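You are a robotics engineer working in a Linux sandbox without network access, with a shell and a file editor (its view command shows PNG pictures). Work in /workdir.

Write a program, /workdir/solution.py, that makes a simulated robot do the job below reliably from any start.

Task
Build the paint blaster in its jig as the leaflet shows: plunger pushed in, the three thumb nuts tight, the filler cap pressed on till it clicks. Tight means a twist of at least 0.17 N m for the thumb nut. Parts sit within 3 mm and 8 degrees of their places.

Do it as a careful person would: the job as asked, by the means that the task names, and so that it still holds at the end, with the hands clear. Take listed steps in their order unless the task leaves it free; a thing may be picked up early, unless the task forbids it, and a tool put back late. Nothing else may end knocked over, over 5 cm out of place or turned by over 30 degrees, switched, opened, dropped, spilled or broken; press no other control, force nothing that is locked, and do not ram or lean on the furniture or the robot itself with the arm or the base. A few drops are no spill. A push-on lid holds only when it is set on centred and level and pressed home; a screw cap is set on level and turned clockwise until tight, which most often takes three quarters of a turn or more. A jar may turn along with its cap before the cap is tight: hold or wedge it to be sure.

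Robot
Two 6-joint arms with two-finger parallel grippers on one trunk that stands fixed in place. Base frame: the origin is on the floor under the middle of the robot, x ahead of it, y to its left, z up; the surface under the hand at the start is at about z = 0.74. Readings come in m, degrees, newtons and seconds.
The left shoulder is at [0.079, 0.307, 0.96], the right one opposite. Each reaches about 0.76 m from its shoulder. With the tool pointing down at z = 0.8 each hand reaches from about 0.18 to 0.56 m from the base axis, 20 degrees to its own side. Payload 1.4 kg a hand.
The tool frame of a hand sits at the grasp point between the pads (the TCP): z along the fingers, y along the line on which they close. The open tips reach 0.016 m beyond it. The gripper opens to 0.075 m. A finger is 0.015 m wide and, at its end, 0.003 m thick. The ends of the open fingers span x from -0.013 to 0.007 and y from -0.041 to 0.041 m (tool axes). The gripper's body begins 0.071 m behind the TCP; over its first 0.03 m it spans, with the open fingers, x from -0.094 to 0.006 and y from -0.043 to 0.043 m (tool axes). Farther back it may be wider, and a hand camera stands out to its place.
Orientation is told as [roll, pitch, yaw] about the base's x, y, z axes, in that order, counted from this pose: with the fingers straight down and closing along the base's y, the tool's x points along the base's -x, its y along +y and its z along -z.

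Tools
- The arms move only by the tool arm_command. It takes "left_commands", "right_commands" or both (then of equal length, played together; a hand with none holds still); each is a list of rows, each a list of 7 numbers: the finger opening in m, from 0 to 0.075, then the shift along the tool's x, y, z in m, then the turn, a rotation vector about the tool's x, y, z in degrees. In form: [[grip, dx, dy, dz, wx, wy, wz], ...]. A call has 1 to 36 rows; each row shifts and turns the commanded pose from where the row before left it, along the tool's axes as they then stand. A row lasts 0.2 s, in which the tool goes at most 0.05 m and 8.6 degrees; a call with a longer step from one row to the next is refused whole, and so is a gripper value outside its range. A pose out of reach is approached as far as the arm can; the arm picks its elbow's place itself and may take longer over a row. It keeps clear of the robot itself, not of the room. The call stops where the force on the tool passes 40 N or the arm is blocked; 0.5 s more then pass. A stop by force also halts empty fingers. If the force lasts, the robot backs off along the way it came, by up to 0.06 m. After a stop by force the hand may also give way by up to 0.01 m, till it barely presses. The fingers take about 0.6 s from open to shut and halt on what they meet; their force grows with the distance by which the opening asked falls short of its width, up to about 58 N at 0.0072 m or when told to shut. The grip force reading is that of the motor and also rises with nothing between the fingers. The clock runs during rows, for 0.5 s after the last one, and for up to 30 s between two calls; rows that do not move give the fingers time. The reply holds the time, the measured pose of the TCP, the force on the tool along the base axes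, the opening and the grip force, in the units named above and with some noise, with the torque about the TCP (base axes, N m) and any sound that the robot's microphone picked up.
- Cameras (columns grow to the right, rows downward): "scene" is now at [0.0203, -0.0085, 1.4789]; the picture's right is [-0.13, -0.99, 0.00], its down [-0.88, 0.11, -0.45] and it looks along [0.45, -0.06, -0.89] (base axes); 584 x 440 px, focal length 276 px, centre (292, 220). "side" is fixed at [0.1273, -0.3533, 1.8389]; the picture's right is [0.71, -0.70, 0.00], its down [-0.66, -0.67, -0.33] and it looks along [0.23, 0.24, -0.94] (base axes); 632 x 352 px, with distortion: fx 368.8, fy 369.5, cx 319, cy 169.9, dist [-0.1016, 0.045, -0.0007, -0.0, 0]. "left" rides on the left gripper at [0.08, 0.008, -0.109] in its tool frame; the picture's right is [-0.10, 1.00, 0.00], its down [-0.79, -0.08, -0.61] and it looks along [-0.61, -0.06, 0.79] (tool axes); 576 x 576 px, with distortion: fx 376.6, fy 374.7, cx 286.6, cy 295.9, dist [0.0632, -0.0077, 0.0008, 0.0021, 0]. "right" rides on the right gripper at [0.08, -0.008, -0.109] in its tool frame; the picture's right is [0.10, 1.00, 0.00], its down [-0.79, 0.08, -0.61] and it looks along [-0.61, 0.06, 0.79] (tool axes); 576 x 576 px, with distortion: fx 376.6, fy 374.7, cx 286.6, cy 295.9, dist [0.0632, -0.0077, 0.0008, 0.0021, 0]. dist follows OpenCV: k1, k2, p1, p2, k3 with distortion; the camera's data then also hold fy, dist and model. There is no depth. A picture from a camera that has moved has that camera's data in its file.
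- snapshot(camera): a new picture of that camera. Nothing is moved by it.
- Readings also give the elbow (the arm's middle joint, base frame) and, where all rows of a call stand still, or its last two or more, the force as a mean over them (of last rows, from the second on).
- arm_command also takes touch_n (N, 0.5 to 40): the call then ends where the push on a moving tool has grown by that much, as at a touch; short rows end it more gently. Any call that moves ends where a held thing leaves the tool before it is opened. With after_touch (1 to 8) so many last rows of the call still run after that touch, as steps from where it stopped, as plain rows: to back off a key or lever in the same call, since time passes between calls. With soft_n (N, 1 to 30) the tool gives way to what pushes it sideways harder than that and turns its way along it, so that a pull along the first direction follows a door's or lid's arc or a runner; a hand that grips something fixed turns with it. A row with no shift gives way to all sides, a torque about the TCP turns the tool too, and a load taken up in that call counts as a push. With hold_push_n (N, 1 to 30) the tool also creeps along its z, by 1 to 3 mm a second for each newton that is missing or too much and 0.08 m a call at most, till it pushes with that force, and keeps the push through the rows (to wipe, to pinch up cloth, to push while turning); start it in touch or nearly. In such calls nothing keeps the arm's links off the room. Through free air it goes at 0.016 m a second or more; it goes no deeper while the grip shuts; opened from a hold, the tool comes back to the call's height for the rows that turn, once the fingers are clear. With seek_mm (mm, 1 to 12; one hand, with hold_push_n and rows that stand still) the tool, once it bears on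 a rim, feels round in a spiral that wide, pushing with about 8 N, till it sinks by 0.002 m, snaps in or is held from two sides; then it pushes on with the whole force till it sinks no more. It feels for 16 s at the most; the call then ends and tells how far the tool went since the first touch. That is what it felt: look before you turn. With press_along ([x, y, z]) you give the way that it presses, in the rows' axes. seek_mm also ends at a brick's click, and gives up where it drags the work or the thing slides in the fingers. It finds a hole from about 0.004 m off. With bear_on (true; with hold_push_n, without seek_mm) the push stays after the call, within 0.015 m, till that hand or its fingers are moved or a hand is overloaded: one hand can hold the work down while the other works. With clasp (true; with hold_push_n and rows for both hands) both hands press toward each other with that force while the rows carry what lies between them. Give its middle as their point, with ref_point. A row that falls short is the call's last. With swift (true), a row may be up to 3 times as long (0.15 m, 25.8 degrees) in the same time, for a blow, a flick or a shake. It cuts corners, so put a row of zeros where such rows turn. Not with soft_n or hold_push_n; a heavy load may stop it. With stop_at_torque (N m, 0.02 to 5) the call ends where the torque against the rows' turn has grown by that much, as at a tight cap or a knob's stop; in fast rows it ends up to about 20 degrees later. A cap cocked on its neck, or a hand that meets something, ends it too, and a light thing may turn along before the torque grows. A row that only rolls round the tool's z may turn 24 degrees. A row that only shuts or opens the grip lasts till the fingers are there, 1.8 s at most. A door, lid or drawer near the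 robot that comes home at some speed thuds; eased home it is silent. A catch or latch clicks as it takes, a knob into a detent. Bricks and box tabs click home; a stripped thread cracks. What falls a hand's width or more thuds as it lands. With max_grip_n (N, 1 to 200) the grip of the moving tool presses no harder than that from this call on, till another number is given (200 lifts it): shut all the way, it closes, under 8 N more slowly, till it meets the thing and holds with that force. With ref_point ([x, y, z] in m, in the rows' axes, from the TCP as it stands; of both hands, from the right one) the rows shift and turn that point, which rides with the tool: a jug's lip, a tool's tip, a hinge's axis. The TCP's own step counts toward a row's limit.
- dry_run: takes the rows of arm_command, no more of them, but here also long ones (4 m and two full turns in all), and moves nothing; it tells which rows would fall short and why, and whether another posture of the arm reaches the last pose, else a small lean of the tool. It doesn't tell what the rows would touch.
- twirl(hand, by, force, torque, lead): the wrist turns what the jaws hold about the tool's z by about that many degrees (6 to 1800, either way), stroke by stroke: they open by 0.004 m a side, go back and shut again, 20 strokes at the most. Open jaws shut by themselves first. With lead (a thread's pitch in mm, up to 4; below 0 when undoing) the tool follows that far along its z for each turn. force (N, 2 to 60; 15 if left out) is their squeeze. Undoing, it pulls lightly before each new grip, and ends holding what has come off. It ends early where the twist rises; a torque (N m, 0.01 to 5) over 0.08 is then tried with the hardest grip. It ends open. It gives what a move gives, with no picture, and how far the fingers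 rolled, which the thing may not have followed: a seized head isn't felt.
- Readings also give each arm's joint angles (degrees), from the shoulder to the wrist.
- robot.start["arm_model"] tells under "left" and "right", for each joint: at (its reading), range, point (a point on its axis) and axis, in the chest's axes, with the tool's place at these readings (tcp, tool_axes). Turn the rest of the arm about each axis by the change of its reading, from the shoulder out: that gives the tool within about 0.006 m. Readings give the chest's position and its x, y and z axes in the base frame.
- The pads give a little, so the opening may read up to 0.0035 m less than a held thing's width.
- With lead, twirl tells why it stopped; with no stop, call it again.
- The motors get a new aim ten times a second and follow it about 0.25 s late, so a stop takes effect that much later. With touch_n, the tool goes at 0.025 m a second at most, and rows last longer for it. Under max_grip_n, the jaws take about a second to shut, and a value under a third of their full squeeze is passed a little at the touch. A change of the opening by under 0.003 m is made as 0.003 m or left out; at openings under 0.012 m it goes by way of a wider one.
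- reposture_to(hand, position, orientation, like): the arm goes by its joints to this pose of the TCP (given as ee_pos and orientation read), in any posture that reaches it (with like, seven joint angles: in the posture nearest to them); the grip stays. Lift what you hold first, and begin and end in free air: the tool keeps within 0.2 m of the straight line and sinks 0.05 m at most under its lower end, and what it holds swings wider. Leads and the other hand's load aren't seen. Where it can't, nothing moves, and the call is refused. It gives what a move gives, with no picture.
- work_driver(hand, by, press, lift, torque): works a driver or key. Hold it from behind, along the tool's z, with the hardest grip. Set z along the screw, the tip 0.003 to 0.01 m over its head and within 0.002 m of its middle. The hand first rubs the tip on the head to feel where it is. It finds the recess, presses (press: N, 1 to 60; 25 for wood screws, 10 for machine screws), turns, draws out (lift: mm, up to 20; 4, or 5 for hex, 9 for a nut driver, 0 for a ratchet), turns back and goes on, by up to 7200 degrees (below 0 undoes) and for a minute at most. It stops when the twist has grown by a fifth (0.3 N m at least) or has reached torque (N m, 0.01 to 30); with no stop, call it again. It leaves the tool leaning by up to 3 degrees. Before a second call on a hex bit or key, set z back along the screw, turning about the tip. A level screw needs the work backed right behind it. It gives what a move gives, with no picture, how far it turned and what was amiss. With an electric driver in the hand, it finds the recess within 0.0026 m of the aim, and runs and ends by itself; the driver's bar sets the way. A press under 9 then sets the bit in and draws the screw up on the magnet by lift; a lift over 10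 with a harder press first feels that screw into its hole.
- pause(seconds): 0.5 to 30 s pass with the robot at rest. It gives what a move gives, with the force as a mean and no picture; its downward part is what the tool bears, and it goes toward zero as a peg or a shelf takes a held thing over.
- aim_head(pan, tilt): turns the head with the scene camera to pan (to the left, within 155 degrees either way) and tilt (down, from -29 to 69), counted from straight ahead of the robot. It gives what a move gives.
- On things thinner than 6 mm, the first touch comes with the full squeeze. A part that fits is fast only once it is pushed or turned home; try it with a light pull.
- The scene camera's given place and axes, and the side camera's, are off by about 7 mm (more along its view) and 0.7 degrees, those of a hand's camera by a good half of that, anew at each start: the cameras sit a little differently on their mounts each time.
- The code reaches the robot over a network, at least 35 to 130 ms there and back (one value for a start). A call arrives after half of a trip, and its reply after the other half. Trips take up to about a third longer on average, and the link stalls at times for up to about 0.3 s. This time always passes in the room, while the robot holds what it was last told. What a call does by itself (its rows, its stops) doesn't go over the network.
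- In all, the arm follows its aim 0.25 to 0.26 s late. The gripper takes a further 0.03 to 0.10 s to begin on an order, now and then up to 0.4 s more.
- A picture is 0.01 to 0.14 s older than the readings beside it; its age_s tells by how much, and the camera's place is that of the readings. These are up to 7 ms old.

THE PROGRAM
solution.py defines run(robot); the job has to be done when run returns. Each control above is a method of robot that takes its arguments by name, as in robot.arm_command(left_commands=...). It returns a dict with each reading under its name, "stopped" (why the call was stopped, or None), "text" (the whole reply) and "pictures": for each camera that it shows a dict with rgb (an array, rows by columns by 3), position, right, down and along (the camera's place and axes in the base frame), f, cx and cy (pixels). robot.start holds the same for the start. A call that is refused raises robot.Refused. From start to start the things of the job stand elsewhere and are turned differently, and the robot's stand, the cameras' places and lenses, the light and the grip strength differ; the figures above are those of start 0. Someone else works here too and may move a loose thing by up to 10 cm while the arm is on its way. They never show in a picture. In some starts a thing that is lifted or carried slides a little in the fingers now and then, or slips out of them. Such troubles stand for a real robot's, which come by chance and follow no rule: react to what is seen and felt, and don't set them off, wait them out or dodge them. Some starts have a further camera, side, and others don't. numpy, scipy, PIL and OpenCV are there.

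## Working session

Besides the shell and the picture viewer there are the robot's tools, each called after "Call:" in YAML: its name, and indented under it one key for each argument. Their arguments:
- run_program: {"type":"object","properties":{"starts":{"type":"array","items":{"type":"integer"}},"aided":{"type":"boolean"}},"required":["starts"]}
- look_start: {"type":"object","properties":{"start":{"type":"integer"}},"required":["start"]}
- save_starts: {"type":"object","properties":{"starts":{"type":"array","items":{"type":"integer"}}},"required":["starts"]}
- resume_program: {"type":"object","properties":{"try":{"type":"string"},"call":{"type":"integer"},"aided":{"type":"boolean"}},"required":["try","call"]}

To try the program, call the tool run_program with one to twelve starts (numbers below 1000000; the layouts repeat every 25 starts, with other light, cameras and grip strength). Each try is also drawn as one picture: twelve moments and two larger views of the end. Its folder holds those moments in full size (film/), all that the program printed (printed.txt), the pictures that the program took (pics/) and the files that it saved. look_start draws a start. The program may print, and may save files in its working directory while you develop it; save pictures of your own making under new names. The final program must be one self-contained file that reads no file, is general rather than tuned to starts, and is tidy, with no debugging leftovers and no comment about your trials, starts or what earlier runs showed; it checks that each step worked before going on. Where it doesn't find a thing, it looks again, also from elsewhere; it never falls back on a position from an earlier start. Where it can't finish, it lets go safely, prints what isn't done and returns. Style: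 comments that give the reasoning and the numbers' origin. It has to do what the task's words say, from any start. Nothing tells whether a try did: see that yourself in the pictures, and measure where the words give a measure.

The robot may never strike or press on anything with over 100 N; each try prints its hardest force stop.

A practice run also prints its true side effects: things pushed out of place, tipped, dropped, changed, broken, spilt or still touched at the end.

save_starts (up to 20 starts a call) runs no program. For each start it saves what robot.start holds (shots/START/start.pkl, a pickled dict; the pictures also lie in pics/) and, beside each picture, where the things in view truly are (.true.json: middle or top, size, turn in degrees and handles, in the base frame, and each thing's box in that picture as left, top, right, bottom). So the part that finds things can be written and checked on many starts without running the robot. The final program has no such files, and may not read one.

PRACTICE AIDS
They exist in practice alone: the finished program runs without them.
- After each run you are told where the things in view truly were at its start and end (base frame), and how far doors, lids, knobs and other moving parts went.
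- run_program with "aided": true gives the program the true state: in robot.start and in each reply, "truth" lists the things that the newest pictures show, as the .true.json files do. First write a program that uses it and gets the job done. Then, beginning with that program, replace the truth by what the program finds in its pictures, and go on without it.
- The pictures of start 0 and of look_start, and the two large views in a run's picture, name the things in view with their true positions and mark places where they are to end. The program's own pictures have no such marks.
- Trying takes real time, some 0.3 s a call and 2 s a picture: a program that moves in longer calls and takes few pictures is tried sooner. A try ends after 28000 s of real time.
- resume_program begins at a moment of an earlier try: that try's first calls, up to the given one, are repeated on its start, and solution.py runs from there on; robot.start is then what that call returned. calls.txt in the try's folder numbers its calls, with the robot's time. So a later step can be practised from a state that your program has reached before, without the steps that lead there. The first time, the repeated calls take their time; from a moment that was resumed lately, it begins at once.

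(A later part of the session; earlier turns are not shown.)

```bash
cd /workdir; cat src/c_models.py
```

```text
# ---------------------------------------------------------------------------------------------
# The things. Their sizes are measured from close pictures of the kit and of the grippers.
# ---------------------------------------------------------------------------------------------
TABLE = 740.0       # the world's z is counted so that the table is here; each arm is calibrated to it
BOARD = 8.0         # thickness of the jig's board
AXIS = 17.0         # height above the board of the axis that the inner parts share


def painted(paint, *solids):
    return [(solid, paint) for solid in solids]


def rod(y, z, profile, n=16):
    """Round solid along x; the profile lists (radius, x)."""
    return along_x(lathe(y, z, profile, n))


def hole(x, y, r, z):
    return post(x, y, r, z - 1, z + 0.1, 12)


# The blaster's frame: x toward the muzzle, y toward the tank, z up from the board, and the origin
# at the lower rear corner of the body.
BODY = [(3.9, 0), (214.2, 0), (220, 5.8), (220, 64.7), (214.9, 69.8), (11.9, 69.8), (0, 57.9), (0, 3.9)]
HANDLE = [(4, -0.2), (-13.3, -74.4), (-8.4, -80.1), (19.7, -80.1), (26.9, -73.6), (43.6, -0.2)]
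STUDS = [(16.8, 54.1), (206.2, 34.1), (8.8, -66.2)]


def jig_items():
    teal = [prism(BODY, 0, 2.9), prism(HANDLE, 0, 2.9), post(57.9, 13.5, 7.2, 2.9, 11)]
    teal += walls(BODY, 2.9, 2.9, 16, [(0, 0, 48.9, 66.9, 10.4), (2, 1, 15.2, 26.7, 12),
                                       (2, 1, 45.3, 58.5, 10.9), (4, 0, 97.7, 80.2, 8.8)])
    teal += walls(HANDLE, 2.9, 2.9, 16) + [post(89, y, 2.3, 2.9, 20.5, 12) for y in (19.9, 49.9)]
    teal += [post(x, y, 4.5, 2.9, 31.5) for x, y in STUDS]
    # Pockets: middle, opening, turn, height of the floor and of the rim.
    for x, y, dx, dy, yaw, floor, rim in ((152.1, 20.9, 80.1, 28, 0, 3.1, 9), (147.1, 52, 73.8, 15.6, 0, 8.9, 12.3),
                                          (201.3, 52, 19.6, 17.7, 0, 7.6, 10.4), (37.9, 30, 21.6, 12.7, 0, 10.5, 16.1),
                                          (16.9, -31.3, 21.6, 41.7, -13, 3.1, 9.6)):
        teal += pocket(x, y, dx, dy, 2.9, rim, 3.3, yaw)
        teal.append(apply(flat(x, y, 0, yaw), box(-dx / 2, dx / 2, -dy / 2, dy / 2, 1, floor)))
    pegs = [(6, -86.7), (90, -7), (185.1, -6.7), (-6.6, 29.8), (40, 76.2), (185.1, 76.3), (226.5, 35.7)]
    return (painted('teal', *teal) + painted('black', *[post(x, y, 5.6, 0, 5, 12) for x, y in pegs])
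            + painted('metal', post(57.9, 13.5, 1.8, 11, 27, 8), *[post(x, y, 3.1, 31.5, 44, 12) for x, y in STUDS])
            + painted('wood', box(-30, 270, -98.3, 133.2, -BOARD, 0)))


JIG = Shape(jig_items(), 2.5)
# The leaflet leans back by 30 degrees; its frame is at the middle of its foot, x away from the reader.
LEAFLET = Shape(painted('white', apply(turn(Y, 30), box(0, 3, -210, 210, 0, 303))), 8)
# The corners of the table top; the jig is screwed to it.
TOP = np.array([(-520, -190), (775, 460)])
# The plate that the arms stand on, in the base frame. The robot keeps its hands 16 mm off its front.
PLATFORM = Shape(painted('black', box(-100, 160, -450, 450, 800, 895), box(160, 176, -450, 450, 800, 850)), 12)

# A finger in the tool frame: z, far edge (the near edge is x = 6), inner and outer face from the pad.
FINGER = [(16, -4.9, 0, 2.8), (4, -15.9, 0, 4.9), (-8, -26.7, 0.55, 6.8), (-22, -39.3, 1.4, 11.9),
          (-36, -52.6, 2.1, 18.5), (-54, -85, 2.1, 27), (-68, -100, 2.1, 27)]


@functools.cache
def hand_shape(opening, pieces='fingers roots body wrist'):
    """The gripper at that opening in whole mm, or some pieces of it."""
    solids = {'fingers': [], 'roots': [], 'body': [box(-96, 6, -52, 52, -96, -65)],
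              'wrist': [apply(shift(87, 0, -119) @ turn(Y, -37.6), box(-13, 13, -22, 22, -13, 13)),
                        box(-14, 85, -14, 14, -122, -110), post(-44, 0, 32, -130, -96, 8),
                        post(-44, 0, 85, -210, -130, 8)]}
    for s in (1, -1):
        rings = np.array([[(x, s * (opening / 2 + y), z) for x, y in ((far, a), (6, a), (6, b), (far, b))]
                          for z, far, a, b in FINGER])
        for k in range(len(rings) - 1):
            solids['fingers' if k < 4 else 'roots'].append(rings[k:k + 2])
    return Shape(painted('finger', *[s for name in pieces.split() for s in solids[name]]),
                 4 if 'wrist' in pieces else 2)


class Kind:
    """A kind of part, in a frame that has z = 0 under it and its axes as in the blaster.

    seats: its places in the blaster. period: the turn after which it looks the same (0: round).
    grips: (x, y, direction of closing or None for any, width, height of the finger tips, height at
    which the pads should bear, shifts allowed along the pads). rim: how high it sits if it misses
    its seat. squeeze: the grip in N.
    """

    def __init__(self, name, items, seats, period, grips, rim, squeeze=25, rough=False):
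        self.name, self.seats, self.period, self.grips = name, seats, period, grips
        self.rim, self.squeeze = rim, squeeze
        self.shape = Shape(items, 1.5 if np.ptp(np.vstack([s[0] for s, _ in items]), axis=0).max() < 120 else 3, rough)
        # The portion in the first paint is what shows as a patch: its middle, and its size, long side first.
        self.paint = items[0][1]
        V = np.vstack([s.reshape(-1, 3) for s, paint in items if paint == self.paint])
        self.patch, self.size = (V.min(0) + V.max(0)) / 2, np.r_[np.sort(np.ptp(V, axis=0)[:2])[::-1], np.ptp(V[:, 2])]


def rounded_box(a, b, h, r):
    c = np.radians([90 * k + 30 * j for k in range(4) for j in range(4)])
    corner = np.repeat([(1, 1), (-1, 1), (-1, -1), (1, -1)], 4, 0) * (a - r, b - r)
    return np.array([np.c_[corner + r * max(np.cos(t), 0.01) * np.c_[np.cos(c), np.sin(c)],
                           np.full(16, (r if k < 4 else h - r) + r * np.sin(t))]
                     for k, t in enumerate(np.radians([-90, -60, -30, 0, 0, 30, 60, 90]))])


def spool(paint, half, flange, side, r):
    """A tube between two square flanges."""
    return painted(paint, rod(0, side, [(r, flange - half), (r, half - flange)], 20),
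                   *[box(x, x + flange, -side, side, 0, 2 * side) for x in (-half, half - flange)])


def tank_items():
    # The body is a super-ellipsoid: a little fuller than an ellipsoid, seen from the side.
    t = np.radians(np.linspace(-82, 82, 12))
    body = lathe(0, 0, np.c_[np.cos(t) ** 0.72, np.sign(t) * np.abs(np.sin(t)) ** 0.72], 28)
    neck = apply(shift(-11.3, 0, 18) @ turn(Z, 90), rod(0, 0, [(7.9, -32.5), (7.9, -20)]))
    return painted('pink', body * (48, 25.9, 18.3) + (0, 0, 18), post(15.6, 0, 7.9, 18, 42), neck,
                   *[box(-22.4, -0.2, y, y + 3.7, 7.3, 28.7) for y in (-36.2, -28.5)])


CHAMBER = Kind('air chamber', painted('blue', rounded_box(10.85, 21, 25.8, 4.5)), [flat(16.9, -31.3, 3, -13)], 180,
               [(0, 0, 0, 22, 14.5, 19, (0, -6, 6)), (0, 0, 90, 42, 14.5, 19, (0,))], 6.6)
VALVE = Kind('valve block',
             painted('purple', prism([(-15.1, -21.1), (-11.2, -25), (14.9, -25), (14.9, 25), (-11.2, 25),
                                      (-15.1, 21.1)], 0.7, 24.1))
             + painted('hole', hole(0, -15, 2.8, 24.1), hole(0, 15, 2.8, 24.1))
             + painted('metal', *[rod(y, 13.7, [(2.9, 14.9), (2.9, 19.4)], 12) for y in (-15, 15)]),
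             [flat(89, 34.9, 3, 0)], 360, [(0, 0, 0, 30, 12, 18, (0,)), (0, 0, 90, 50, 14.5, 19, (0,))], 17.5)
CYLINDER = Kind('pump cylinder',
                spool('white', 40, 5.2, 14, 12.2) + painted('hole', rod(0, 14, [(5.5, 39), (5.5, 40.1)])),
                [flat(152.1, 20.9, 3, 0)], 360, [(0, 0, 90, 24.4, 11, 14, (0, -10, 10, -20, 20))], 6)
PLUNGER = Kind('plunger', painted('yellow', box(31.2, 48, -11, 11, 0, 22))
               + painted('rod', rod(0, 11, [(3.8, -48), (4.8, -47), (4.8, 31.2)])),
               [flat(197.2, 20.9, AXIS - 11, 0)], 360,
               [(39.6, 0, 90, 22, 5, 13, (0,)), (39.6, 0, 90, 22, 13, 17.5, (0,)),
                (-5, 0, 90, 9.6, 7.5, 11, (0, -22, 18))], 4, 40)
NOZZLE = Kind('nozzle', painted('orange', box(-22.5, -3.1, -9, 9, 0, 18), rod(0, 9, [(5.7, -3.1), (5.7, 8.2)]),
                                rod(0, 9, [(8.8, 8.2), (8.8, 15.2), (4.6, 22.5)])),
              [flat(214.1, 52, 8, 0)], 360,
              [(0, 0, 0, 45, 4.5, 9, (0,)), (-12.8, 0, 90, 18, 8.5, 13, (0, -5, 5))], 2.5)
BARREL = Kind('barrel', spool('metal', 37, 4.8, 8, 6.1), [flat(147.1, 52, 9, 0)], 180,
              [(0, 0, 90, 12.2, 4.3, 8, (0, -10, 10))], 3.3)
SPRING = Kind('spring', painted('metal', rod(0, 6.5, [(6.7, -11), (6.7, 11)])), [flat(37.9, 30, 10.5, 0)], 180,
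              [(0, 0, 0, 22, 6.3, 9, (0,)), (0, 0, 90, 13, 3, 6.5, (0,))], 5.6, 15, rough=True)
TRIGGER = Kind('trigger',
               painted('red', post(0, 0, 8.2, 0.4, 11.6),
                       *[prism(o, 0.4, 11.6) for o in ([(-5, 0), (5.7, 0), (3.1, 22), (-4.7, 22)],
                                                       [(-6, 0), (-6.1, -27.8), (1.7, -25.9), (6.8, 0)],
                                                       [(-6.1, -27.8), (1.9, -38.9), (7.7, -41), (1.7, -25.9)])])
               + painted('hole', hole(0, 0, 2.4, 11.6)),
               [flat(57.9, 13.5, 11, 0)], 360, [(0, 0, 0, 16.4, 4.5, 8, (0, -2.5, 2.5))], 16)
TANK = Kind('tank', tank_items(), [flat(100.3, 98.8, 0, 0)], 360,
            [(9, 0, 90, 49.5, 16.5, 18.5, (0, -4, 4, -8, 8)), (15.6, 0, None, 15.8, 37, 39.5, (0,))], 8, 40)
COVER = Kind('cover', painted('teal', prism(BODY, 0, 15.8), prism(HANDLE, 0, 15.8))
             + painted('yellow', box(48.6, 143.5, 24.4, 37.6, 15.8, 25.4))
             + painted('hole', *[hole(x, y, 3.5, 15.8) for x, y in STUDS])
             + painted('white', *[box(x, x + 4.1, 13.4, 59, 15, 16.1) for x in (157.7, 166.7, 175.7)]),
             [flat(0, 0, 16.5, 0)], 360, [(90, 31, 90, 15, 17.5, 22, (0, -12, 12))], 15, 55)
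NUT = Kind('thumb nut', painted('black', post(0, 0, 11.7, 0.3, 10.6, 24)) + painted('hole', hole(0, 0, 3.3, 10.6)),
           [flat(x, y, 32, 0) for x, y in STUDS], 0, [(0, 0, None, 23.4, 2.5, 7, (0,))], 12)
CAP = Kind('filler cap', painted('yellow', post(0, 0, 11.3, 0.6, 11.3, 24)), [TANK.seats[0] @ shift(15.6, 0, 34)], 0,
           [(0, 0, None, 23, 4.5, 8, (0,))], 8, 40)
# A wooden rest for the plunger, which has to stay where it is.
REST = Kind('plunger rest', painted('wood', box(-62, 62, -32, 32, 0, 5)), [], 180, [], 0)
# The leaflet's order, steps 2 to 10.
ORDER = [CHAMBER, VALVE, CYLINDER, PLUNGER, NOZZLE, BARREL, SPRING, TRIGGER, TANK, COVER, NUT, NUT, NUT, CAP]
```

```bash
cd /workdir; cat src/b_vision.py
```

```text
# ---------------------------------------------------------------------------------------------
# Vision: bodies are modelled as convex solids, and their edges are laid over the pictures.
# ---------------------------------------------------------------------------------------------
# Colours of upward faces as the cameras show them (RGB). They only predict the sign and the hue
# of the step across an edge. The last number is 0 where the brightness can't be foretold: metal
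# mirrors the lamps, and white plastic is brighter or darker than the table as the shadows fall.
PAINTS = {
    'table': (178, 174, 160, 1), 'wood': (225, 185, 125, 1), 'teal': (35, 160, 148, 1),
    'blue': (45, 80, 205, 1), 'purple': (115, 45, 165, 1), 'white': (225, 220, 203, 0),
    'orange': (240, 115, 35, 1), 'red': (220, 45, 40, 1), 'pink': (240, 75, 135, 1),
    'yellow': (235, 205, 40, 1), 'black': (50, 50, 50, 1), 'hole': (10, 10, 10, 1),
    'metal': (125, 122, 118, 0), 'rod': (80, 80, 80, 1), 'finger': (48, 47, 44, 1),
}
PAINT_INDEX = {name: i for i, name in enumerate(PAINTS)}
PAINT_RGB = np.array([v[:3] for v in PAINTS.values()], float)
PAINT_SURE = np.array([v[3] for v in PAINTS.values()], bool)
# Brightness and two hue axes of the log of RGB. Shadows shift only the first.
OPPONENT = np.array([[1 / 3, 1 / 3, 1 / 3], [0.8, -0.8, 0], [0.5, 0.5, -1.0]], np.float32)


def tones(rgb):
    return np.log(np.asarray(rgb, np.float32) + 25) @ OPPONENT.T


def disc(d):
    return cv2.getStructuringElement(cv2.MORPH_ELLIPSE, (int(d) | 1,) * 2)


# The clearances in mm that are told apart; below zero, bodies overlap.
MARGINS = (-2, 0, 1, 2, 3, 4, 6, 9, 13, 18, 25)


class Shape:
    """A body made of convex solids, with points along all its edges."""

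    def __init__(self, items, step=2.0, rough=False):
        """items: (solid, name of its paint) pairs. A rough body is known by its texture alone."""
        verts, planes, edges = [], [], []
        for solid, _ in items:
            k, n = solid.shape[:2]
            idx = np.arange(k * n).reshape(k, n) + sum(map(len, verts))
            mid = solid.mean((0, 1))
            nxt = np.roll(solid, -1, 1)
            side = np.cross(nxt[1:] - solid[:-1], solid[1:] - nxt[:-1]).reshape(-1, 3)
            caps = [np.cross(solid[r] - mid, nxt[r] - mid).sum(0) for r in (0, -1)]
            at = np.vstack([((solid[1:] + nxt[:-1]) / 2).reshape(-1, 3), solid[0].mean(0), solid[-1].mean(0)])
            normal = unit(np.vstack([side] + caps))
            normal *= np.where(((at - mid) * normal).sum(1) < 0, -1, 1)[:, None]
            f0 = sum(map(len, planes))
            face = np.arange((k - 1) * n).reshape(k - 1, n) + f0
            rings = np.vstack([np.full(n, f0 + (k - 1) * n), face, np.full(n, f0 + (k - 1) * n + 1)])
            for parts in ((idx, np.roll(idx, -1, 1), rings[:-1], rings[1:]),
                          (idx[:-1], idx[1:], np.roll(face, 1, 1), face)):
                edges.append(np.stack([a.ravel() for a in np.broadcast_arrays(*parts, len(verts))], 1))
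            planes.append(np.c_[normal, -(at * normal).sum(1)])
            verts.append(solid.reshape(-1, 3))
        self.items, self.rough, self.cell = items, rough, step / 2.5
        self.paint = np.array([PAINT_INDEX[name] for _, name in items])
        self.verts, self.planes = np.vstack(verts), np.vstack(planes)
        self.faces = np.array([len(p) for p in planes])
        self.first_face = np.cumsum(self.faces) - self.faces
        self.first_vert = np.cumsum([0] + [len(v) for v in verts[:-1]])
        self.middle = (self.verts.min(0) + self.verts.max(0)) / 2
        self.radius = np.linalg.norm(self.verts - self.middle, axis=1).max()
        e = np.vstack(edges)
        length = np.linalg.norm(self.verts[e[:, 1]] - self.verts[e[:, 0]], axis=1)
        e, length = e[length > 0.3], length[length > 0.3]
        count = np.maximum(1, np.round(length / step)).astype(int)
        self.frac = np.concatenate([(np.arange(c) + 0.5) / c for c in count])
        e, self.share = np.repeat(e, count, 0), np.repeat(length / count, count)
        a, b = self.verts[e[:, 0]], self.verts[e[:, 1]]
        self.ends, self.owner = e[:, :2], e[:, 4]
        self.points, self.tangents = a + (b - a) * self.frac[:, None], unit(b - a)
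        self.n1, self.n2 = self.planes[e[:, 2], :3], self.planes[e[:, 3], :3]
        # Faces that meet at under 35 degrees are facets of something round: no crease shows.
        self.sharp = (self.n1 * self.n2).sum(1) < 0.82

    def depth_of(self, P):
        """How deep the points lie in the body; below zero outside, never more than they are away."""
        d = P @ self.planes[:, :3].T + self.planes[:, 3]
        return -np.maximum.reduceat(d, self.first_face, 1).min(1)

    def skin(self):
        """Points all over the surface, about a twelfth of each solid's size apart."""
        out = []
        for solid, _ in self.items:
            apart = max(1.5, np.ptp(solid, axis=(0, 1)).max() / 12)
            ends = [np.broadcast_to(ring.mean(0), solid[:1].shape) for ring in (solid[0], solid[-1])]
            P = np.concatenate([ends[0], solid, ends[1]])
            # First from ring to ring, then round each ring.
            for closed in (False, True):
                P = np.concatenate([np.linspace(a, b, int(np.abs(b - a).max() / apart) + 1, endpoint=False)
                                    for a, b in zip(P, np.roll(P, -1, 0) if closed else P[1:])]).swapaxes(0, 1)
            P = P.reshape(-1, 3)
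            out.append(P[np.unique(np.round(P / apart * 1.5), axis=0, return_index=True)[1]])
        return np.vstack(out + [self.verts])

    def roofs(self):
        """A map of the body's height, grown by each of the margins, and the place of its first cell."""
        corner = self.verts.min(0)[:2] - MARGINS[-1] - 2 * self.cell
        size = np.ceil((self.verts.max(0)[:2] + MARGINS[-1] + 2 * self.cell - corner) / self.cell).astype(int)
        grid = corner + self.cell * (np.indices(size).reshape(2, -1).T + 0.5)
        # Seen from 100 m above, the rays are as good as parallel.
        depth = cast([(self, pose(np.diag([1, -1, -1]), (0, 0, 1e5)))], np.c_[grid * (1e-5, -1e-5), np.ones(len(grid))])[0]
        roof = np.maximum(1e5 - depth, -1e3).reshape(size).astype(np.float32)
        return np.dstack([(cv2.dilate if m > 0 else cv2.erode)(roof, disc(2 * round(abs(m) / self.cell))) + m
                          for m in MARGINS]), corner

    def room(self, P):
        """The largest margin that the points keep from the body as they come down on it from above."""
        roofs, corner = self.roofs
        i, j = np.clip((P[:, :2] - corner) / self.cell, 0, np.array(roofs.shape[:2]) - 1).astype(int).T
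        near = roofs[i, j, -1] > P[:, 2]
        free = (roofs[i[near], j[near]] < P[near, 2:]).all(0).sum()
        return MARGINS[free - 1] if free else -5


def cast(bodies, rays):
    """First hits of camera rays (z = 1) on (shape, pose in the camera) pairs.

    Gives the depth, the face's normal, the paint and the index of the body (-1: none).
    """
    depth, normal = np.full(len(rays), np.inf), np.zeros((len(rays), 3))
    paint, who = np.zeros(len(rays), int), np.full(len(rays), -1)
    for index, (shape, T) in enumerate(bodies):
        V = apply(T, shape.verts)
        uv = V[:, :2] / np.maximum(V[:, 2:], 1e-3)
        lo, hi = np.minimum.reduceat(uv, shape.first_vert), np.maximum.reduceat(uv, shape.first_vert)
        near = np.nonzero(((rays[:, :2] >= lo.min(0)) & (rays[:, :2] <= hi.max(0))).all(1))[0]
        u, v = rays[near, :1], rays[near, 1:2]
        r, s = np.nonzero((u >= lo[:, 0]) & (u <= hi[:, 0]) & (v >= lo[:, 1]) & (v <= hi[:, 1]))
        if not len(r):
            continue
        r, count = near[r], shape.faces[s]
        start = np.cumsum(count) - count
        face = np.repeat(shape.first_face[s] - start, count) + np.arange(count.sum())
        n = shape.planes[:, :3] @ T[:3, :3].T
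        d = shape.planes[:, 3] - n @ T[:3, 3]
        rate = n[face, 0] * np.repeat(rays[r, 0], count) + n[face, 1] * np.repeat(rays[r, 1], count) + n[face, 2]
        t = -d[face] / np.where(np.abs(rate) < 1e-9, 1e-9, rate)
        inward = rate <= -1e-9
        enter = np.maximum.reduceat(np.where(inward, t, -np.inf), start)
        leave = np.minimum.reduceat(np.where(inward, np.inf, t), start)
        entry = np.maximum.reduceat(np.where(t == np.repeat(enter, count), face, 0), start)
        hit = np.nonzero((enter < leave) & (enter > 0) & (enter < depth[r]))[0]
        hit = hit[np.argsort(-enter[hit])]
        depth[r[hit]], normal[r[hit]] = enter[hit], n[entry[hit]]
        paint[r[hit]], who[r[hit]] = shape.paint[s[hit]], index
    return depth, normal, paint, who


class Picture:
    """One picture with its lens. `cam` is the camera's pose: as told at first, then as corrected."""

    def __init__(self, data):
        self.rgb = np.asarray(data['rgb'])
        self.size = np.array(self.rgb.shape[1::-1])
        self.f = np.array([data['f'], data.get('fy') or data['f']], float)
        self.c = np.array([data['cx'], data['cy']], float)
        self.dist = np.zeros(5) if data.get('dist') is None else np.array(data['dist'], float)
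        axes = np.array([data['right'], data['down'], data['along']], float).T
        self.cam = self.told = pose(square_up(axes), np.array(data['position']) * 1000)
        self.layers = {}

    def project(self, P):
        """Pixels of points given in the camera's frame."""
        z = np.maximum(P[..., 2], 1)
        x, y = P[..., 0] / z, P[..., 1] / z
        r = np.minimum(x * x + y * y, 2.5)
        k1, k2, p1, p2, k3 = self.dist
        g = 1 + r * (k1 + r * (k2 + r * k3))
        return np.stack([x * g + 2 * p1 * x * y + p2 * (r + 2 * x * x),
                         y * g + p1 * (r + 2 * y * y) + 2 * p2 * x * y], -1) * self.f + self.c

    def pixels(self, P):
        return self.project(apply(inv(self.cam), P))

    def rays(self, px):
        K = np.array([[self.f[0], 0, self.c[0]], [0, self.f[1], self.c[1]], [0, 0, 1]])
        xy = cv2.undistortPoints(np.array(px, float).reshape(-1, 1, 2), K, self.dist).reshape(-1, 2)
        return np.c_[xy, np.ones(len(xy))]

    def on_level(self, px, z):
        """Where the pixels' rays meet the level z."""
        r = self.rays(px) @ self.cam[:3, :3].T
        return self.cam[:3, 3] + r * ((z - self.cam[2, 3]) / np.minimum(r[:, 2:], -1e-3))

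    def inside(self, px, margin=3):
        return ((px > margin) & (px < self.size - 1 - margin)).all(-1)

    def scale(self, p):
        """Pixels to the mm at a point."""
        return self.f[0] / max(apply(inv(self.cam), p)[2], 20)

    def layer(self, blur, pitch=0):
        """The picture smoothed; with a pitch in pixels, bright just where it has stripes that fine."""
        if (blur, pitch) not in self.layers:
            image = self.rgb.astype(np.float32)
            if pitch:
                grey = np.log(cv2.GaussianBlur(image.mean(2), (0, 0), 0.6) + 25)
                lines = np.maximum(*(cv2.morphologyEx(grey, op, disc(pitch * 0.8 + 2))
                                     for op in (cv2.MORPH_TOPHAT, cv2.MORPH_BLACKHAT)))
                lines = cv2.morphologyEx(np.clip((lines - 0.06) / 0.1, 0, 1), cv2.MORPH_CLOSE, disc(pitch * 1.2))
                image = np.dstack([60 + 100 * cv2.morphologyEx(lines, cv2.MORPH_OPEN, disc(pitch * 1.6))] * 3)
            self.layers[blur, pitch] = cv2.GaussianBlur(image, (0, 0), blur)
        return self.layers[blur, pitch]


def sample(image, px):
    px = px.astype(np.float32)
    return cv2.remap(image, px[..., 0], px[..., 1], cv2.INTER_LINEAR, borderMode=cv2.BORDER_REPLICATE)


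class Edges:
    """The edge points of one body that should show in a picture, and the colour step across each."""

    def __init__(self, pic, shape, T, others=(), most=600):
        self.pic, self.shape = pic, shape
        # The turns of the spring are 3.4 mm apart.
        self.pitch = max(2, round(3.4 * pic.scale(apply(T, shape.middle)))) if shape.rough else 0
        eye = inv(pic.cam)
        bodies = [(s, eye @ B) for s, B in [(shape, T)] + list(others)]
        T, up = bodies[0][1], eye[:3, 2]
        sight = inv(T)[:3, 3] - shape.points
        a, b = (sight * shape.n1).sum(1) > 0, (sight * shape.n2).sum(1) > 0
        i = np.nonzero((a != b) | (a & shape.sharp))[0]
        P = apply(T, shape.points[i])
        keep = pic.inside(pic.project(P)) & (P[:, 2] > 20) & (np.hypot(P[:, 0], P[:, 1]) < 1.55 * P[:, 2])
        thin = max(1.0, keep.sum() / most)
        self.framed = keep.mean() if len(keep) else 0.0
        keep = np.nonzero(keep)[0][np.arange(0, keep.sum() - 0.5, thin).astype(int)]
        i, P = i[keep], P[keep]
        # Two rays pass a hair to either side of each point and tell what is seen there.
        across = np.cross(P, shape.tangents[i] @ T[:3, :3].T)
        slant = np.linalg.norm(across, axis=1) / np.linalg.norm(P, axis=1)
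        both = np.vstack([P + 0.06 * unit(across), P - 0.06 * unit(across)])
        depth, normal, paint, who = (v.reshape((2, len(i)) + v.shape[1:]) for v in cast(bodies, both / both[:, 2:]))
        # Light comes from above: upright faces get about a third of what level ones get.
        normal[who < 0] = up
        shade = 0.38 + 0.62 * np.clip(normal @ up, -0.2, 1)
        look = tones(PAINT_RGB[paint] * shade[..., None])
        step = look[0] - look[1]
        self.outline = paint[0] != paint[1]
        if shape.rough:
            step = np.outer((who[0] == 0) * 1.0 - (who[1] == 0), X)
        # Shadows change the brightness and not the hue, so the hue leads wherever it changes.
        coloured = np.linalg.norm(step[:, 1:], axis=1) > 0.3
        sure = PAINT_SURE[paint].all(0) | (paint == PAINT_INDEX['white']).all(0) | shape.rough
        self.gain = np.where(coloured[:, None], (0.3, 1, 1), 1)
        step *= self.gain
        step[~sure, 0] = 0
        # Seen at under 17 degrees, a glossy side mirrors what lies at its foot. Then the foot doesn't
        # show, and the upper edge shows in colours that can't be foretold.
        mirror = ((np.abs((normal * unit(P)).sum(2)) < 0.3) & (np.abs(normal @ up) < 0.5) & (who == 0)).any(0) & shape.sharp[i]
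        foot = mirror & self.outline & (np.abs(shape.tangents[i] @ T[:3, :3].T @ up) < 0.5)
        sure &= ~mirror
        self.signed = (coloured & ~mirror) | (sure & (np.linalg.norm(step, axis=1) > 0.15))
        self.step, self.index = unit(step), i
        # An outline between two paints is a true step; a crease is rounded and only shaded.
        self.weight = np.where(self.outline, 1.0, 0.5) * np.minimum(
            thin * shape.share[i] * slant * pic.f[0] / P[:, 2] / 4, 1.5)
        hidden = depth.max(0) < P[:, 2] - 1.0
        self.clear = self.framed * (1 - (hidden & (who > 0).any(0)).sum() / max(len(i), 1))
        shows = self.signed | (~sure & (self.outline | ((normal[0] * normal[1]).sum(1) < 0.82)))
        own = (who == 0).any(0) & ((who == 0) | (depth > P[:, 2] - 1.0)).all(0)
        self.only(~hidden & ~foot & own & (slant > 0.2) & shows)

    def only(self, keep):
        for name in ('index', 'step', 'gain', 'signed', 'outline', 'weight'):
            setattr(self, name, getattr(self, name)[keep])
        return self

    def lay(self, T):
        """The points' pixels, the normals there, and how a pixel moves as its point moves in the body."""
        T = inv(self.pic.cam) @ T
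        P = apply(T, self.shape.points[self.index])
        px = self.pic.project(P)
        slope = np.stack([self.pic.project(P + 0.05 * T[:3, k]) - px for k in range(3)], 2) / 0.05
        t = unit(np.einsum('nij,nj->ni', slope, self.shape.tangents[self.index]))
        return px, np.c_[-t[:, 1], t[:, 0]], slope

    def likeness(self, rise):
        """How much of each rise (points, places, tones) is of the kind that the point expects."""
        rise = rise * self.gain[:, None].astype(np.float32)
        along = np.maximum(np.einsum('nsc,nc->ns', rise, self.step.astype(np.float32)), 0)
        whole = np.sqrt(np.einsum('nsc,nsc->ns', rise, rise)) + 1e-6
        # Edges between two greys are faint; they count from half the strength on.
        return np.where(self.signed[:, None], along ** 3 / whole ** 2, 2 * whole)

    def match(self, T, reach):
        """Offsets in pixels to the like steps in the picture, sought about `reach` pixels round.

        Also gives how sure each is (0 to 1) and how it changes as the point moves in the body's axes.
        """
        px, n, slope = self.lay(T)
        coarse = max(1, round(reach / 3))
        image = self.pic.layer(0.6 * coarse, self.pitch)
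        half = round(2.5 * reach / coarse + 2)
        s = np.arange(-half, half + 0.1, 0.5) * coarse
        line, t = px[:, None] + n[:, None] * s[:, None], n[:, None, ::-1] * (1, -1)
        v = sum(sample(image, line + k * t) for k in (-1.2, 0, 1.2)) / 3
        # Steps are taken relative to one level for each line: a log would pull them to the dark side.
        level = v[:, np.abs(s) <= reach + 1.5].mean(1, keepdims=True) + 25
        g = self.likeness(((v[:, 2:] - v[:, :-2]) / level) @ OPPONENT.T)
        left, mid, right = g[:, :-2], g[:, 1:-1], g[:, 2:]
        at = s[2:-2] + 0.25 * coarse * (left - right) / np.minimum(left - 2 * mid + right, -1e-9)
        # Each peak votes by its strength (a step of 6% a pixel counts half) and by its nearness.
        vote = np.where((mid >= left) & (mid > right), mid ** 2 / (mid ** 2 + 0.06 ** 2), 0)
        at = np.where(vote > 0, at, 0)
        vote *= np.exp(-0.5 * (at / reach) ** 2)
        total = np.maximum(vote.sum(1), 1e-9)
        offset = (vote * at).sum(1) / total
        spread = (vote * (at - offset[:, None]) ** 2).sum(1) / total
        sure = np.minimum(total, 1) / (1 + spread / (0.4 + 0.25 * reach ** 2))
        return offset, sure, np.einsum('ni,nij->nj', n, slope)


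def spread_of(mm, degrees):
    """Six standard deviations, in the units of a twist."""
    return np.r_[np.broadcast_to(mm, 3), np.radians(np.broadcast_to(degrees, 3))]


class Fit:
    """Draws a body's edges onto those in a picture, from coarse to fine.

    The body is expected at `prior`, give or take `spread` along and about the axes of `frame`.
    T is the pose found, score the share of its edges that the picture bears out, and info the
    information that the picture gives on a twist in that frame.
    """

    def __init__(self, pic, shape, T, spread, reach, others=(), frame=None, prior=None, most=600):
        prior = T if prior is None else prior
        self.frame = F = shift(*apply(prior, shape.middle)) if frame is None else frame
        self.T, self.score, self.info, self.clear, self.length = T, 0.0, np.zeros((6, 6)), 0.0, 0.0
        for reach in [r for r in (24, 16, 11, 7.5, 5, 3.3, 2.2, 1.5) if r <= reach] + [1.0]:
            edges = Edges(pic, shape, self.T, others, most)
            if reach > 3 and edges.outline.sum() > 12:
                edges.only(edges.outline)
            if len(edges.index) < 6:
                self.score = 0.0
                return
            for _ in range(3):
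                offset, sure, G = edges.match(self.T, reach)
                B = inv(F) @ self.T
                G = G @ B[:3, :3].T
                J = np.c_[G, np.cross(apply(B, shape.points[edges.index]), G)]
                # The points' errors aren't independent: one of unit weight is taken as good to a pixel.
                w = sure * edges.weight / max(1.0, reach / 2) ** 2
                self.info = J.T @ (J * w[:, None])
                away = untwist(B @ inv(prior) @ F)
                d = np.linalg.solve(self.info + np.diag(spread ** -2.0), J.T @ (w * offset) - away / spread ** 2)
                self.T = F @ twist(d) @ B
            self.score = np.average(sure, weights=edges.weight)
            self.clear, self.length = edges.clear, 4 * edges.weight.sum()


def search(pic, shape, T, radius, turns, others=(), count=4, pivot=None):
    """The likeliest poses of a body that lies as at T, but shifted and turned on its level."""
    middle = apply(T, shape.middle if pivot is None else pivot)
    scale = pic.scale(middle)
    # The grid is a 15th of the body's radius wide, but between 1.3 and 5 pixels.
    cell = np.clip(shape.radius * scale / 15, 1.3, 5)
    steps = np.arange(-round(radius * scale / cell), round(radius * scale / cell) + 1) * cell / scale
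    grid = np.array([(x, y, 0) for x in steps for y in steps if np.hypot(x, y) <= radius + 1])
    eye, found, slopes = inv(pic.cam), [], None
    for angle in turns:
        B = shift(*middle) @ turn(Z, angle) @ shift(*-middle) @ T
        edges = Edges(pic, shape, B, most=160)
        if len(edges.index) < 8:
            continue
        if slopes is None:
            blur = round(cell * 0.6, 1)
            slopes = np.dstack(np.gradient(tones(pic.layer(blur, edges.pitch)) * (blur / 0.6) ** 0.5, axis=(1, 0)))
        n = edges.lay(B)[1].astype(np.float32)[:, None]
        px = pic.project(apply(eye @ B, shape.points[edges.index])[:, None] + grid @ eye[:3, :3].T)
        g = slopes[tuple(np.clip(px + 0.5, 0, pic.size - 1).astype(int).T[::-1].swapaxes(1, 2))]
        like = edges.likeness(g[..., :3] * n[..., :1] + g[..., 3:] * n[..., 1:])
        stray = edges.likeness(g[..., :3] * n[..., 1:] - g[..., 3:] * n[..., :1])
        # A step counts if it runs along the edge, not across it.
        vote = like ** 2 / (like ** 2 + 6 * stray ** 2 + 0.04 ** 2) * pic.inside(px)
        score = edges.weight @ vote / edges.weight.sum()
        for k in np.argsort(-score)[:12]:
            found.append((score[k], shift(*grid[k]) @ B))
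    best = []
    for _, B in sorted(found, key=lambda f: -f[0]):
        if all(np.abs(apply(B, shape.verts) - apply(C, shape.verts)).max() > 3.5 * cell / scale for C in best):
            best.append(B)
            if len(best) == count:
                break
    return [Fit(pic, shape, B, spread_of((6, 6, 1.5), (0.7, 0.7, 8)), 1.7 * cell, others, most=250) for B in best]


def patches(mask):
    """The pixels of each connected patch of a mask, the largest first."""
    count, labels, stats, _ = cv2.connectedComponentsWithStats(mask.astype(np.uint8))
    return [np.argwhere(labels == k)[:, ::-1] for k in 1 + np.argsort(-stats[1:count, 4]) if stats[k, 4] >= 12]


def hued(pic, paint, table):
    """A mask of the pixels in that paint. The hue is counted from the table's, which undoes a colour cast."""
    hue = tones(pic.layer(0.6))[..., 1:]
    hue = hue - np.median(hue[table], axis=0)
    like = (tones(PAINTS[paint][:3]) - tones(PAINTS['table'][:3]))[1:]
    along = hue @ like / (like @ like)
    # The nearest two paints, yellow and orange, are 21 degrees of hue apart.
    same = (along > 0.45) & (along < 1.9) & (hue @ unit(like) > np.cos(np.radians(19)) * np.linalg.norm(hue, axis=2))
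    return cv2.morphologyEx(same.astype(np.uint8), cv2.MORPH_OPEN, disc(3)) > 0
```

```bash
cd /workdir; cat src/e_bench.py src/f_find.py
```

```text
# ---------------------------------------------------------------------------------------------
# The bench: what stands where, how the hands get about, and how the jig calibrates them.
# ---------------------------------------------------------------------------------------------
class Failed(Exception):
    """A step that couldn't be done."""


class Part:
    def __init__(self, kind, T, score=0.0):
        self.kind, self.T, self.score, self.seated = kind, T, score, False

    @property
    def body(self):
        return self.kind.shape, self.T

    @property
    def middle(self):
        return apply(self.T, self.kind.shape.middle)


def clearance(body, others):
    """About the least distance in mm from a body to the others as it is lowered to its pose."""
    shape, T = body
    middle = apply(T, shape.middle)
    return min([other.room(apply(inv(B) @ T, shape.skin)) for other, B in others
                if np.linalg.norm((apply(B, other.middle) - middle)[:2]) < shape.radius + other.radius + MARGINS[-1]],
               default=MARGINS[-1])


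def lowest(bodies):
    return min(apply(T, shape.verts)[:, 2].min() for shape, T in bodies)


class Bench:
    def __init__(self, robot):
        self.robot = robot
        self.arms = [Arm(robot, 'left'), Arm(robot, 'right')]
        self.jig = None
        self.furniture = [(PLATFORM, np.eye(4))]
        self.parts = []

    def bodies(self, but=None):
        """All that is known to lie on the table."""
        return [(JIG, self.jig)] + [p.body for p in self.parts if p is not but]

    def travel(self, arm, goal):
        """Up, across by the joints and down."""
        def carried(T):
            return [(hand_shape(round(arm.width)), T)] + ([(arm.load.kind.shape, T @ arm.held)] if arm.load else [])

        def raised(T):
            return shift(z=max(0.0, CRUISE - lowest(carried(T)))) @ T

        def across(*stops):
            q = [arm.joints(T) for T in stops]
            q = np.vstack([np.linspace(a, b, int(np.abs(b - a).max() / 5) + 2) for a, b in zip(q, q[1:])])
            return [raised(arm.placed(shift(*arm.foot) @ forward(v), arm.errors)) for v in q]

        up, over = raised(arm.tool), raised(goal)
        # Where the leaflet or the robot's plate is in the way, the hand goes by way of mid-air.
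        ways = [[up, over]] + [[up] + [arm.facing(arm.bearing(T[:3, 3]), out, 930) for T in (up, over)] + [over]
                               for out in (380, 300)]
        for stops in ways:
            path = across(*stops)
            room = [min(clearance(b, self.furniture) for b in carried(T)) for T in path]
            if min(room) >= min(18, room[0], room[-1]):
                break
        arm.move(*[leg for leg, far in ((up, gap(arm.tool, up)[0] > 1), (path, True),
                                        (goal, gap(goal, over)[0] > 1)) if far])

    def park(self, arm):
        """Folded and swung outward, the arm is clear of the other one and of the head's view."""
        goal = arm.facing(45 * arm.side, 235, 980)
        if gap(arm.tool, goal)[0] > 40:
            self.travel(arm, goal)

    def find_jig(self):
        """The shell is one of the large teal patches in the head's view."""
        for pan, tilt in ((None, None), (0, 55), (20, 60), (-20, 60)):
            if tilt:
                self.robot.aim_head(pan=pan, tilt=tilt)
            pic = Picture(self.robot.snapshot(camera='scene')['pictures']['scene'])
            fits = []
            for px in patches(hued(pic, 'teal', np.ones(pic.size[::-1], bool)))[:4]:
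                # The muzzle points to the right, and the shell's middle of area is at (93, 20).
                T = flat(*pic.on_level(px.mean(0), TABLE + BOARD + 8)[0, :2], TABLE + BOARD, -90) @ shift(-93, -20)
                fits += search(pic, JIG, T, 45, np.arange(-15, 16, 3), count=2)
            best = max(fits, key=lambda f: f.score, default=None)
            if best and best.score > 0.28:
                self.jig = flat(*best.T[:2, 3], TABLE + BOARD, yaw_of(best.T))
                # The leaflet stands somewhere behind the jig and faces the robot.
                fits = search(pic, LEAFLET, self.jig @ flat(105, 275, -BOARD, 90), 240, np.arange(-30, 31, 2), count=6)
                self.furniture.append((LEAFLET, max(fits, key=lambda f: f.score).T))
                return
        raise Failed('the jig is not in sight')

    def hand_in(self, arm, pic, pieces='fingers roots body'):
        return hand_shape(round(arm.width), pieces), pic.cam @ inv(arm.seat())

    def fix_camera(self, arm, pic):
        """Learns where the camera sits on the hand from the outline of the fingers."""
        shape, T = self.hand_in(arm, pic, 'fingers')
        spread = arm.spread(arm.seat)
        fit = Fit(pic, shape, T, 2 * spread + spread_of(0.3, 0.05), 24 if spread.max() > 1.5 else 3.5,
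                  [self.hand_in(arm, pic, 'roots body')], pic.cam)
        if fit.score > 0.6:
            # The model of the fingers is good to some tenths of a mm, however often they are seen.
            cover = np.linalg.inv(fit.info + np.diag(spread_of(20, 3) ** -2.0)) * 4 + np.diag(spread_of(0.3, 0.05) ** 2)
            arm.learn(arm.seat, inv(fit.T) @ pic.cam, cover)
            pic.cam = arm.camera(arm.errors)
        return fit

    def look(self, arm):
        """A picture from the hand's camera, with its pose as well known as can be."""
        pic = arm.snapshot()
        if not arm.load and arm.width > 40:
            self.fix_camera(arm, pic)
        pic.fixed = self.fix(arm, pic)
        pic.hand = self.hand_in(arm, pic)
        return pic

    def fix(self, arm, pic):
        """Learns from the jig where the camera truly is. Gives False if the jig doesn't show well."""
        others = [self.hand_in(arm, pic)] + [p.body for p in self.parts if p.seated]
        if arm.load:
            others.append((arm.load.kind.shape, arm.tool @ arm.held))
        spread = arm.spread(arm.camera)
        reach = pic.f[0] * np.linalg.norm(spread[3:]) + pic.scale(self.jig[:3, 3]) * np.linalg.norm(spread[:3])
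        spread = 2 * spread + spread_of(3, 0.7)

        def refined(T, reach):
            return Fit(pic, JIG, T, spread, reach, others, pic.cam, most=900)

        fit = refined(self.jig, min(6 + 1.5 * reach, 24))
        if fit.length < 300:
            return False
        if fit.score < 0.5:
            guesses = search(pic, JIG, self.jig, 70 if reach > 20 else 20, np.arange(-9, 10, 3), others, 3)
            fit = max([fit] + [refined(g.T, 16) for g in guesses], key=lambda f: f.score)
        if fit.score < 0.36:
            return False
        cover = np.linalg.inv(fit.info + np.diag(spread_of(50, 8) ** -2.0)) * 4
        arm.learn(arm.camera, self.jig @ inv(fit.T) @ pic.cam, cover)
        pic.cam = arm.camera(arm.errors)
        return True

    def view_of(self, arm, p, distance, turns=(0, 30, -30, 60, -60), leans=(0, 15, 30, 45)):
        """A tool pose in reach that shows p in the picture's free half, or None."""
        for lean in leans:
            for angle in turns:
                T = tool_at((0, 0, 0), arm.bearing(p) + angle, lean)
                # The fingers begin 33 degrees off the tool's axis; the free half's middle is at 18.
                eye = arm.seat()[:3, 3] + distance * apply(turn(Y, -18), Z)
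                T = shift(*p - apply(T, eye)) @ T
                hand = hand_shape(round(WIDE)), T
                if arm.slack(T) > 3 and lowest([hand]) > CRUISE and clearance(hand, self.furniture) >= 25:
                    return T
        return None
# ---------------------------------------------------------------------------------------------
# Finding the loose parts. Patches in the picture only suggest them: the table bears splashes of
# the same paints, so the outline has to fit as well, and in every picture that shows the place.
# ---------------------------------------------------------------------------------------------
def bare_table(bench, pic):
    """A mask of the pixels that show the table top, or something loose on it."""
    px = np.stack(np.meshgrid(*[np.arange(2, n, 4) for n in pic.size]), -1)
    P = pic.on_level(px, TABLE)
    place = apply(inv(bench.jig), P)[:, :2]
    # Beyond 600 mm a pixel is too coarse for the small parts.
    bare = ((place > TOP[0] - 25) & (place < TOP[1])).all(1) & (np.linalg.norm(P - pic.cam[:3, 3], axis=1) < 600)
    known = [pic.hand, (JIG, bench.jig), *bench.furniture] + [p.body for p in bench.parts if p.seated]
    bare[bare] = cast([(shape, inv(pic.cam) @ T) for shape, T in known], pic.rays(px)[bare])[3] < 0
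    bare = cv2.resize(bare.reshape(px.shape[:2]).astype(np.uint8), pic.size.tolist(), interpolation=cv2.INTER_NEAREST)
    return cv2.erode(bare, disc(9)) > 0


def suggestions(bench, pic, kinds):
    """(kind, where the middle of its painted portion may be) for each patch of a fitting hue and size."""
    table = bare_table(bench, pic)
    if table.sum() < 2000:
        return
    # Grey parts show by their sharp edges alone; shadows are softer than 3.5% a pixel.
    tone = tones(pic.layer(0.9))
    sharp = np.hypot(*np.gradient(tone[..., 0])) > 0.035
    gaudy = np.linalg.norm(tone[..., 1:] - np.median(tone[table][:, 1:], axis=0), axis=2) > 0.25
    sharp &= table & (cv2.dilate(gaudy.astype(np.uint8), disc(7)) == 0)
    grey = patches(cv2.morphologyEx(cv2.morphologyEx(sharp.astype(np.uint8), cv2.MORPH_CLOSE, disc(11)),
                                    cv2.MORPH_OPEN, disc(5)))
    for kind in kinds:
        for px in grey if kind.paint in ('white', 'metal', 'black') else patches(hued(pic, kind.paint, table) & table):
            z = TABLE + kind.patch[2]
            (x, y), sides, _ = cv2.minAreaRect(pic.on_level(px, z)[:, :2].astype(np.float32))
            if 0.6 * kind.size[0] < max(sides) < 1.35 * np.linalg.norm(kind.size) + 14 and min(sides) > 0.4 * kind.size[1]:
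                yield kind, np.array([x, y, z]), pic.scale((x, y, z))


def lying(kind, T):
    """The pose T with the part settled on the table. Only the plunger may lie aslant."""
    return T if kind is PLUNGER else flat(*T[:2, 3], TABLE, yaw_of(T))


def lying_spread(kind):
    """How far a loose part may be off. Its apparent size tells its height less well than the arm does."""
    return spread_of((6, 6, 2), (12, 4, 8)) if kind is PLUNGER else spread_of((6, 6, 0.4), (0.5, 0.5, 8))


def refit(bench, pic, part, reach=7.0):
    """The part fitted anew within `reach` mm of where it is believed to be."""
    others = [pic.hand] + bench.bodies(but=part)
    return Fit(pic, part.kind.shape, part.T, lying_spread(part.kind), reach * pic.scale(part.middle), others,
               part.T @ shift(*part.kind.shape.middle), most=300)


def seek_out(bench, pic, kind, p):
    """The best fit of that kind of part with its painted portion near p."""
    # The plunger's rod slopes down to the table by 4.5 degrees.
    T = shift(*p) @ turn(Y, -4.5 * (kind is PLUNGER)) @ shift(*-kind.patch)
    turns = np.arange(0, kind.period or 1, 4 if kind is COVER else 7.5)
    fits = search(pic, kind.shape, T, 7 + 0.12 * kind.size[0], turns, [pic.hand, (JIG, bench.jig)], 4, kind.patch)
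    return max(fits, key=lambda f: f.score, default=None)


def overlap(a, b):
    return (REST not in (a.kind, b.kind) or a.kind is b.kind) and min(clearance(a.body, [b.body]), clearance(b.body, [a.body])) < -2


def find_parts(bench, pics, wanted):
    """Adds to the bench's parts the best-founded ones of the wanted kinds, as many as are listed."""
    tried, found = [], []
    hints = [(scale, pic, kind, p) for pic in pics for kind, p, scale in suggestions(bench, pic, dict.fromkeys(wanted))]
    for _, pic, kind, p in sorted(hints, key=lambda h: -h[0]):
        known = any(f.kind.paint == kind.paint and f.score > 0.5 and f.kind.shape.depth_of(apply(inv(f.T), [p]))[0] > -6
                    for f in found + bench.parts)
        if known or sum(k is kind and np.linalg.norm(p - q) < 12 for k, q in tried) >= 3:
            continue
        tried.append((kind, p))
        fit = seek_out(bench, pic, kind, p)
        if fit is None or fit.score < 0.3 or fit.clear < 0.6:
            continue
        part = Part(kind, lying(kind, fit.T))
        views = [q for q in pics if q.inside(q.pixels(part.middle)) and 0.6 < q.scale(part.middle) < 6]
        fits = [refit(bench, q, part, 5) for q in sorted(views, key=lambda q: -q.scale(part.middle))[:5]]
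        fits = [f for f in fits if f.clear > 0.7]
        if fits:
            # Near views count most. A little weight on zero favours what is seen more than once.
            weights = np.array([f.length for f in fits])
            part.score = weights @ [f.score for f in fits] / (weights.sum() + 0.1 * weights.max())
            found.append(part)
    wanted = list(wanted)
    for part in sorted(found, key=lambda f: -f.score):
        if part.score > 0.25 and part.kind in wanted and not any(overlap(part, p) for p in bench.parts):
            bench.parts.append(part)
            wanted.remove(part.kind)
    bench.rivals = found  # dev
    return wanted
```

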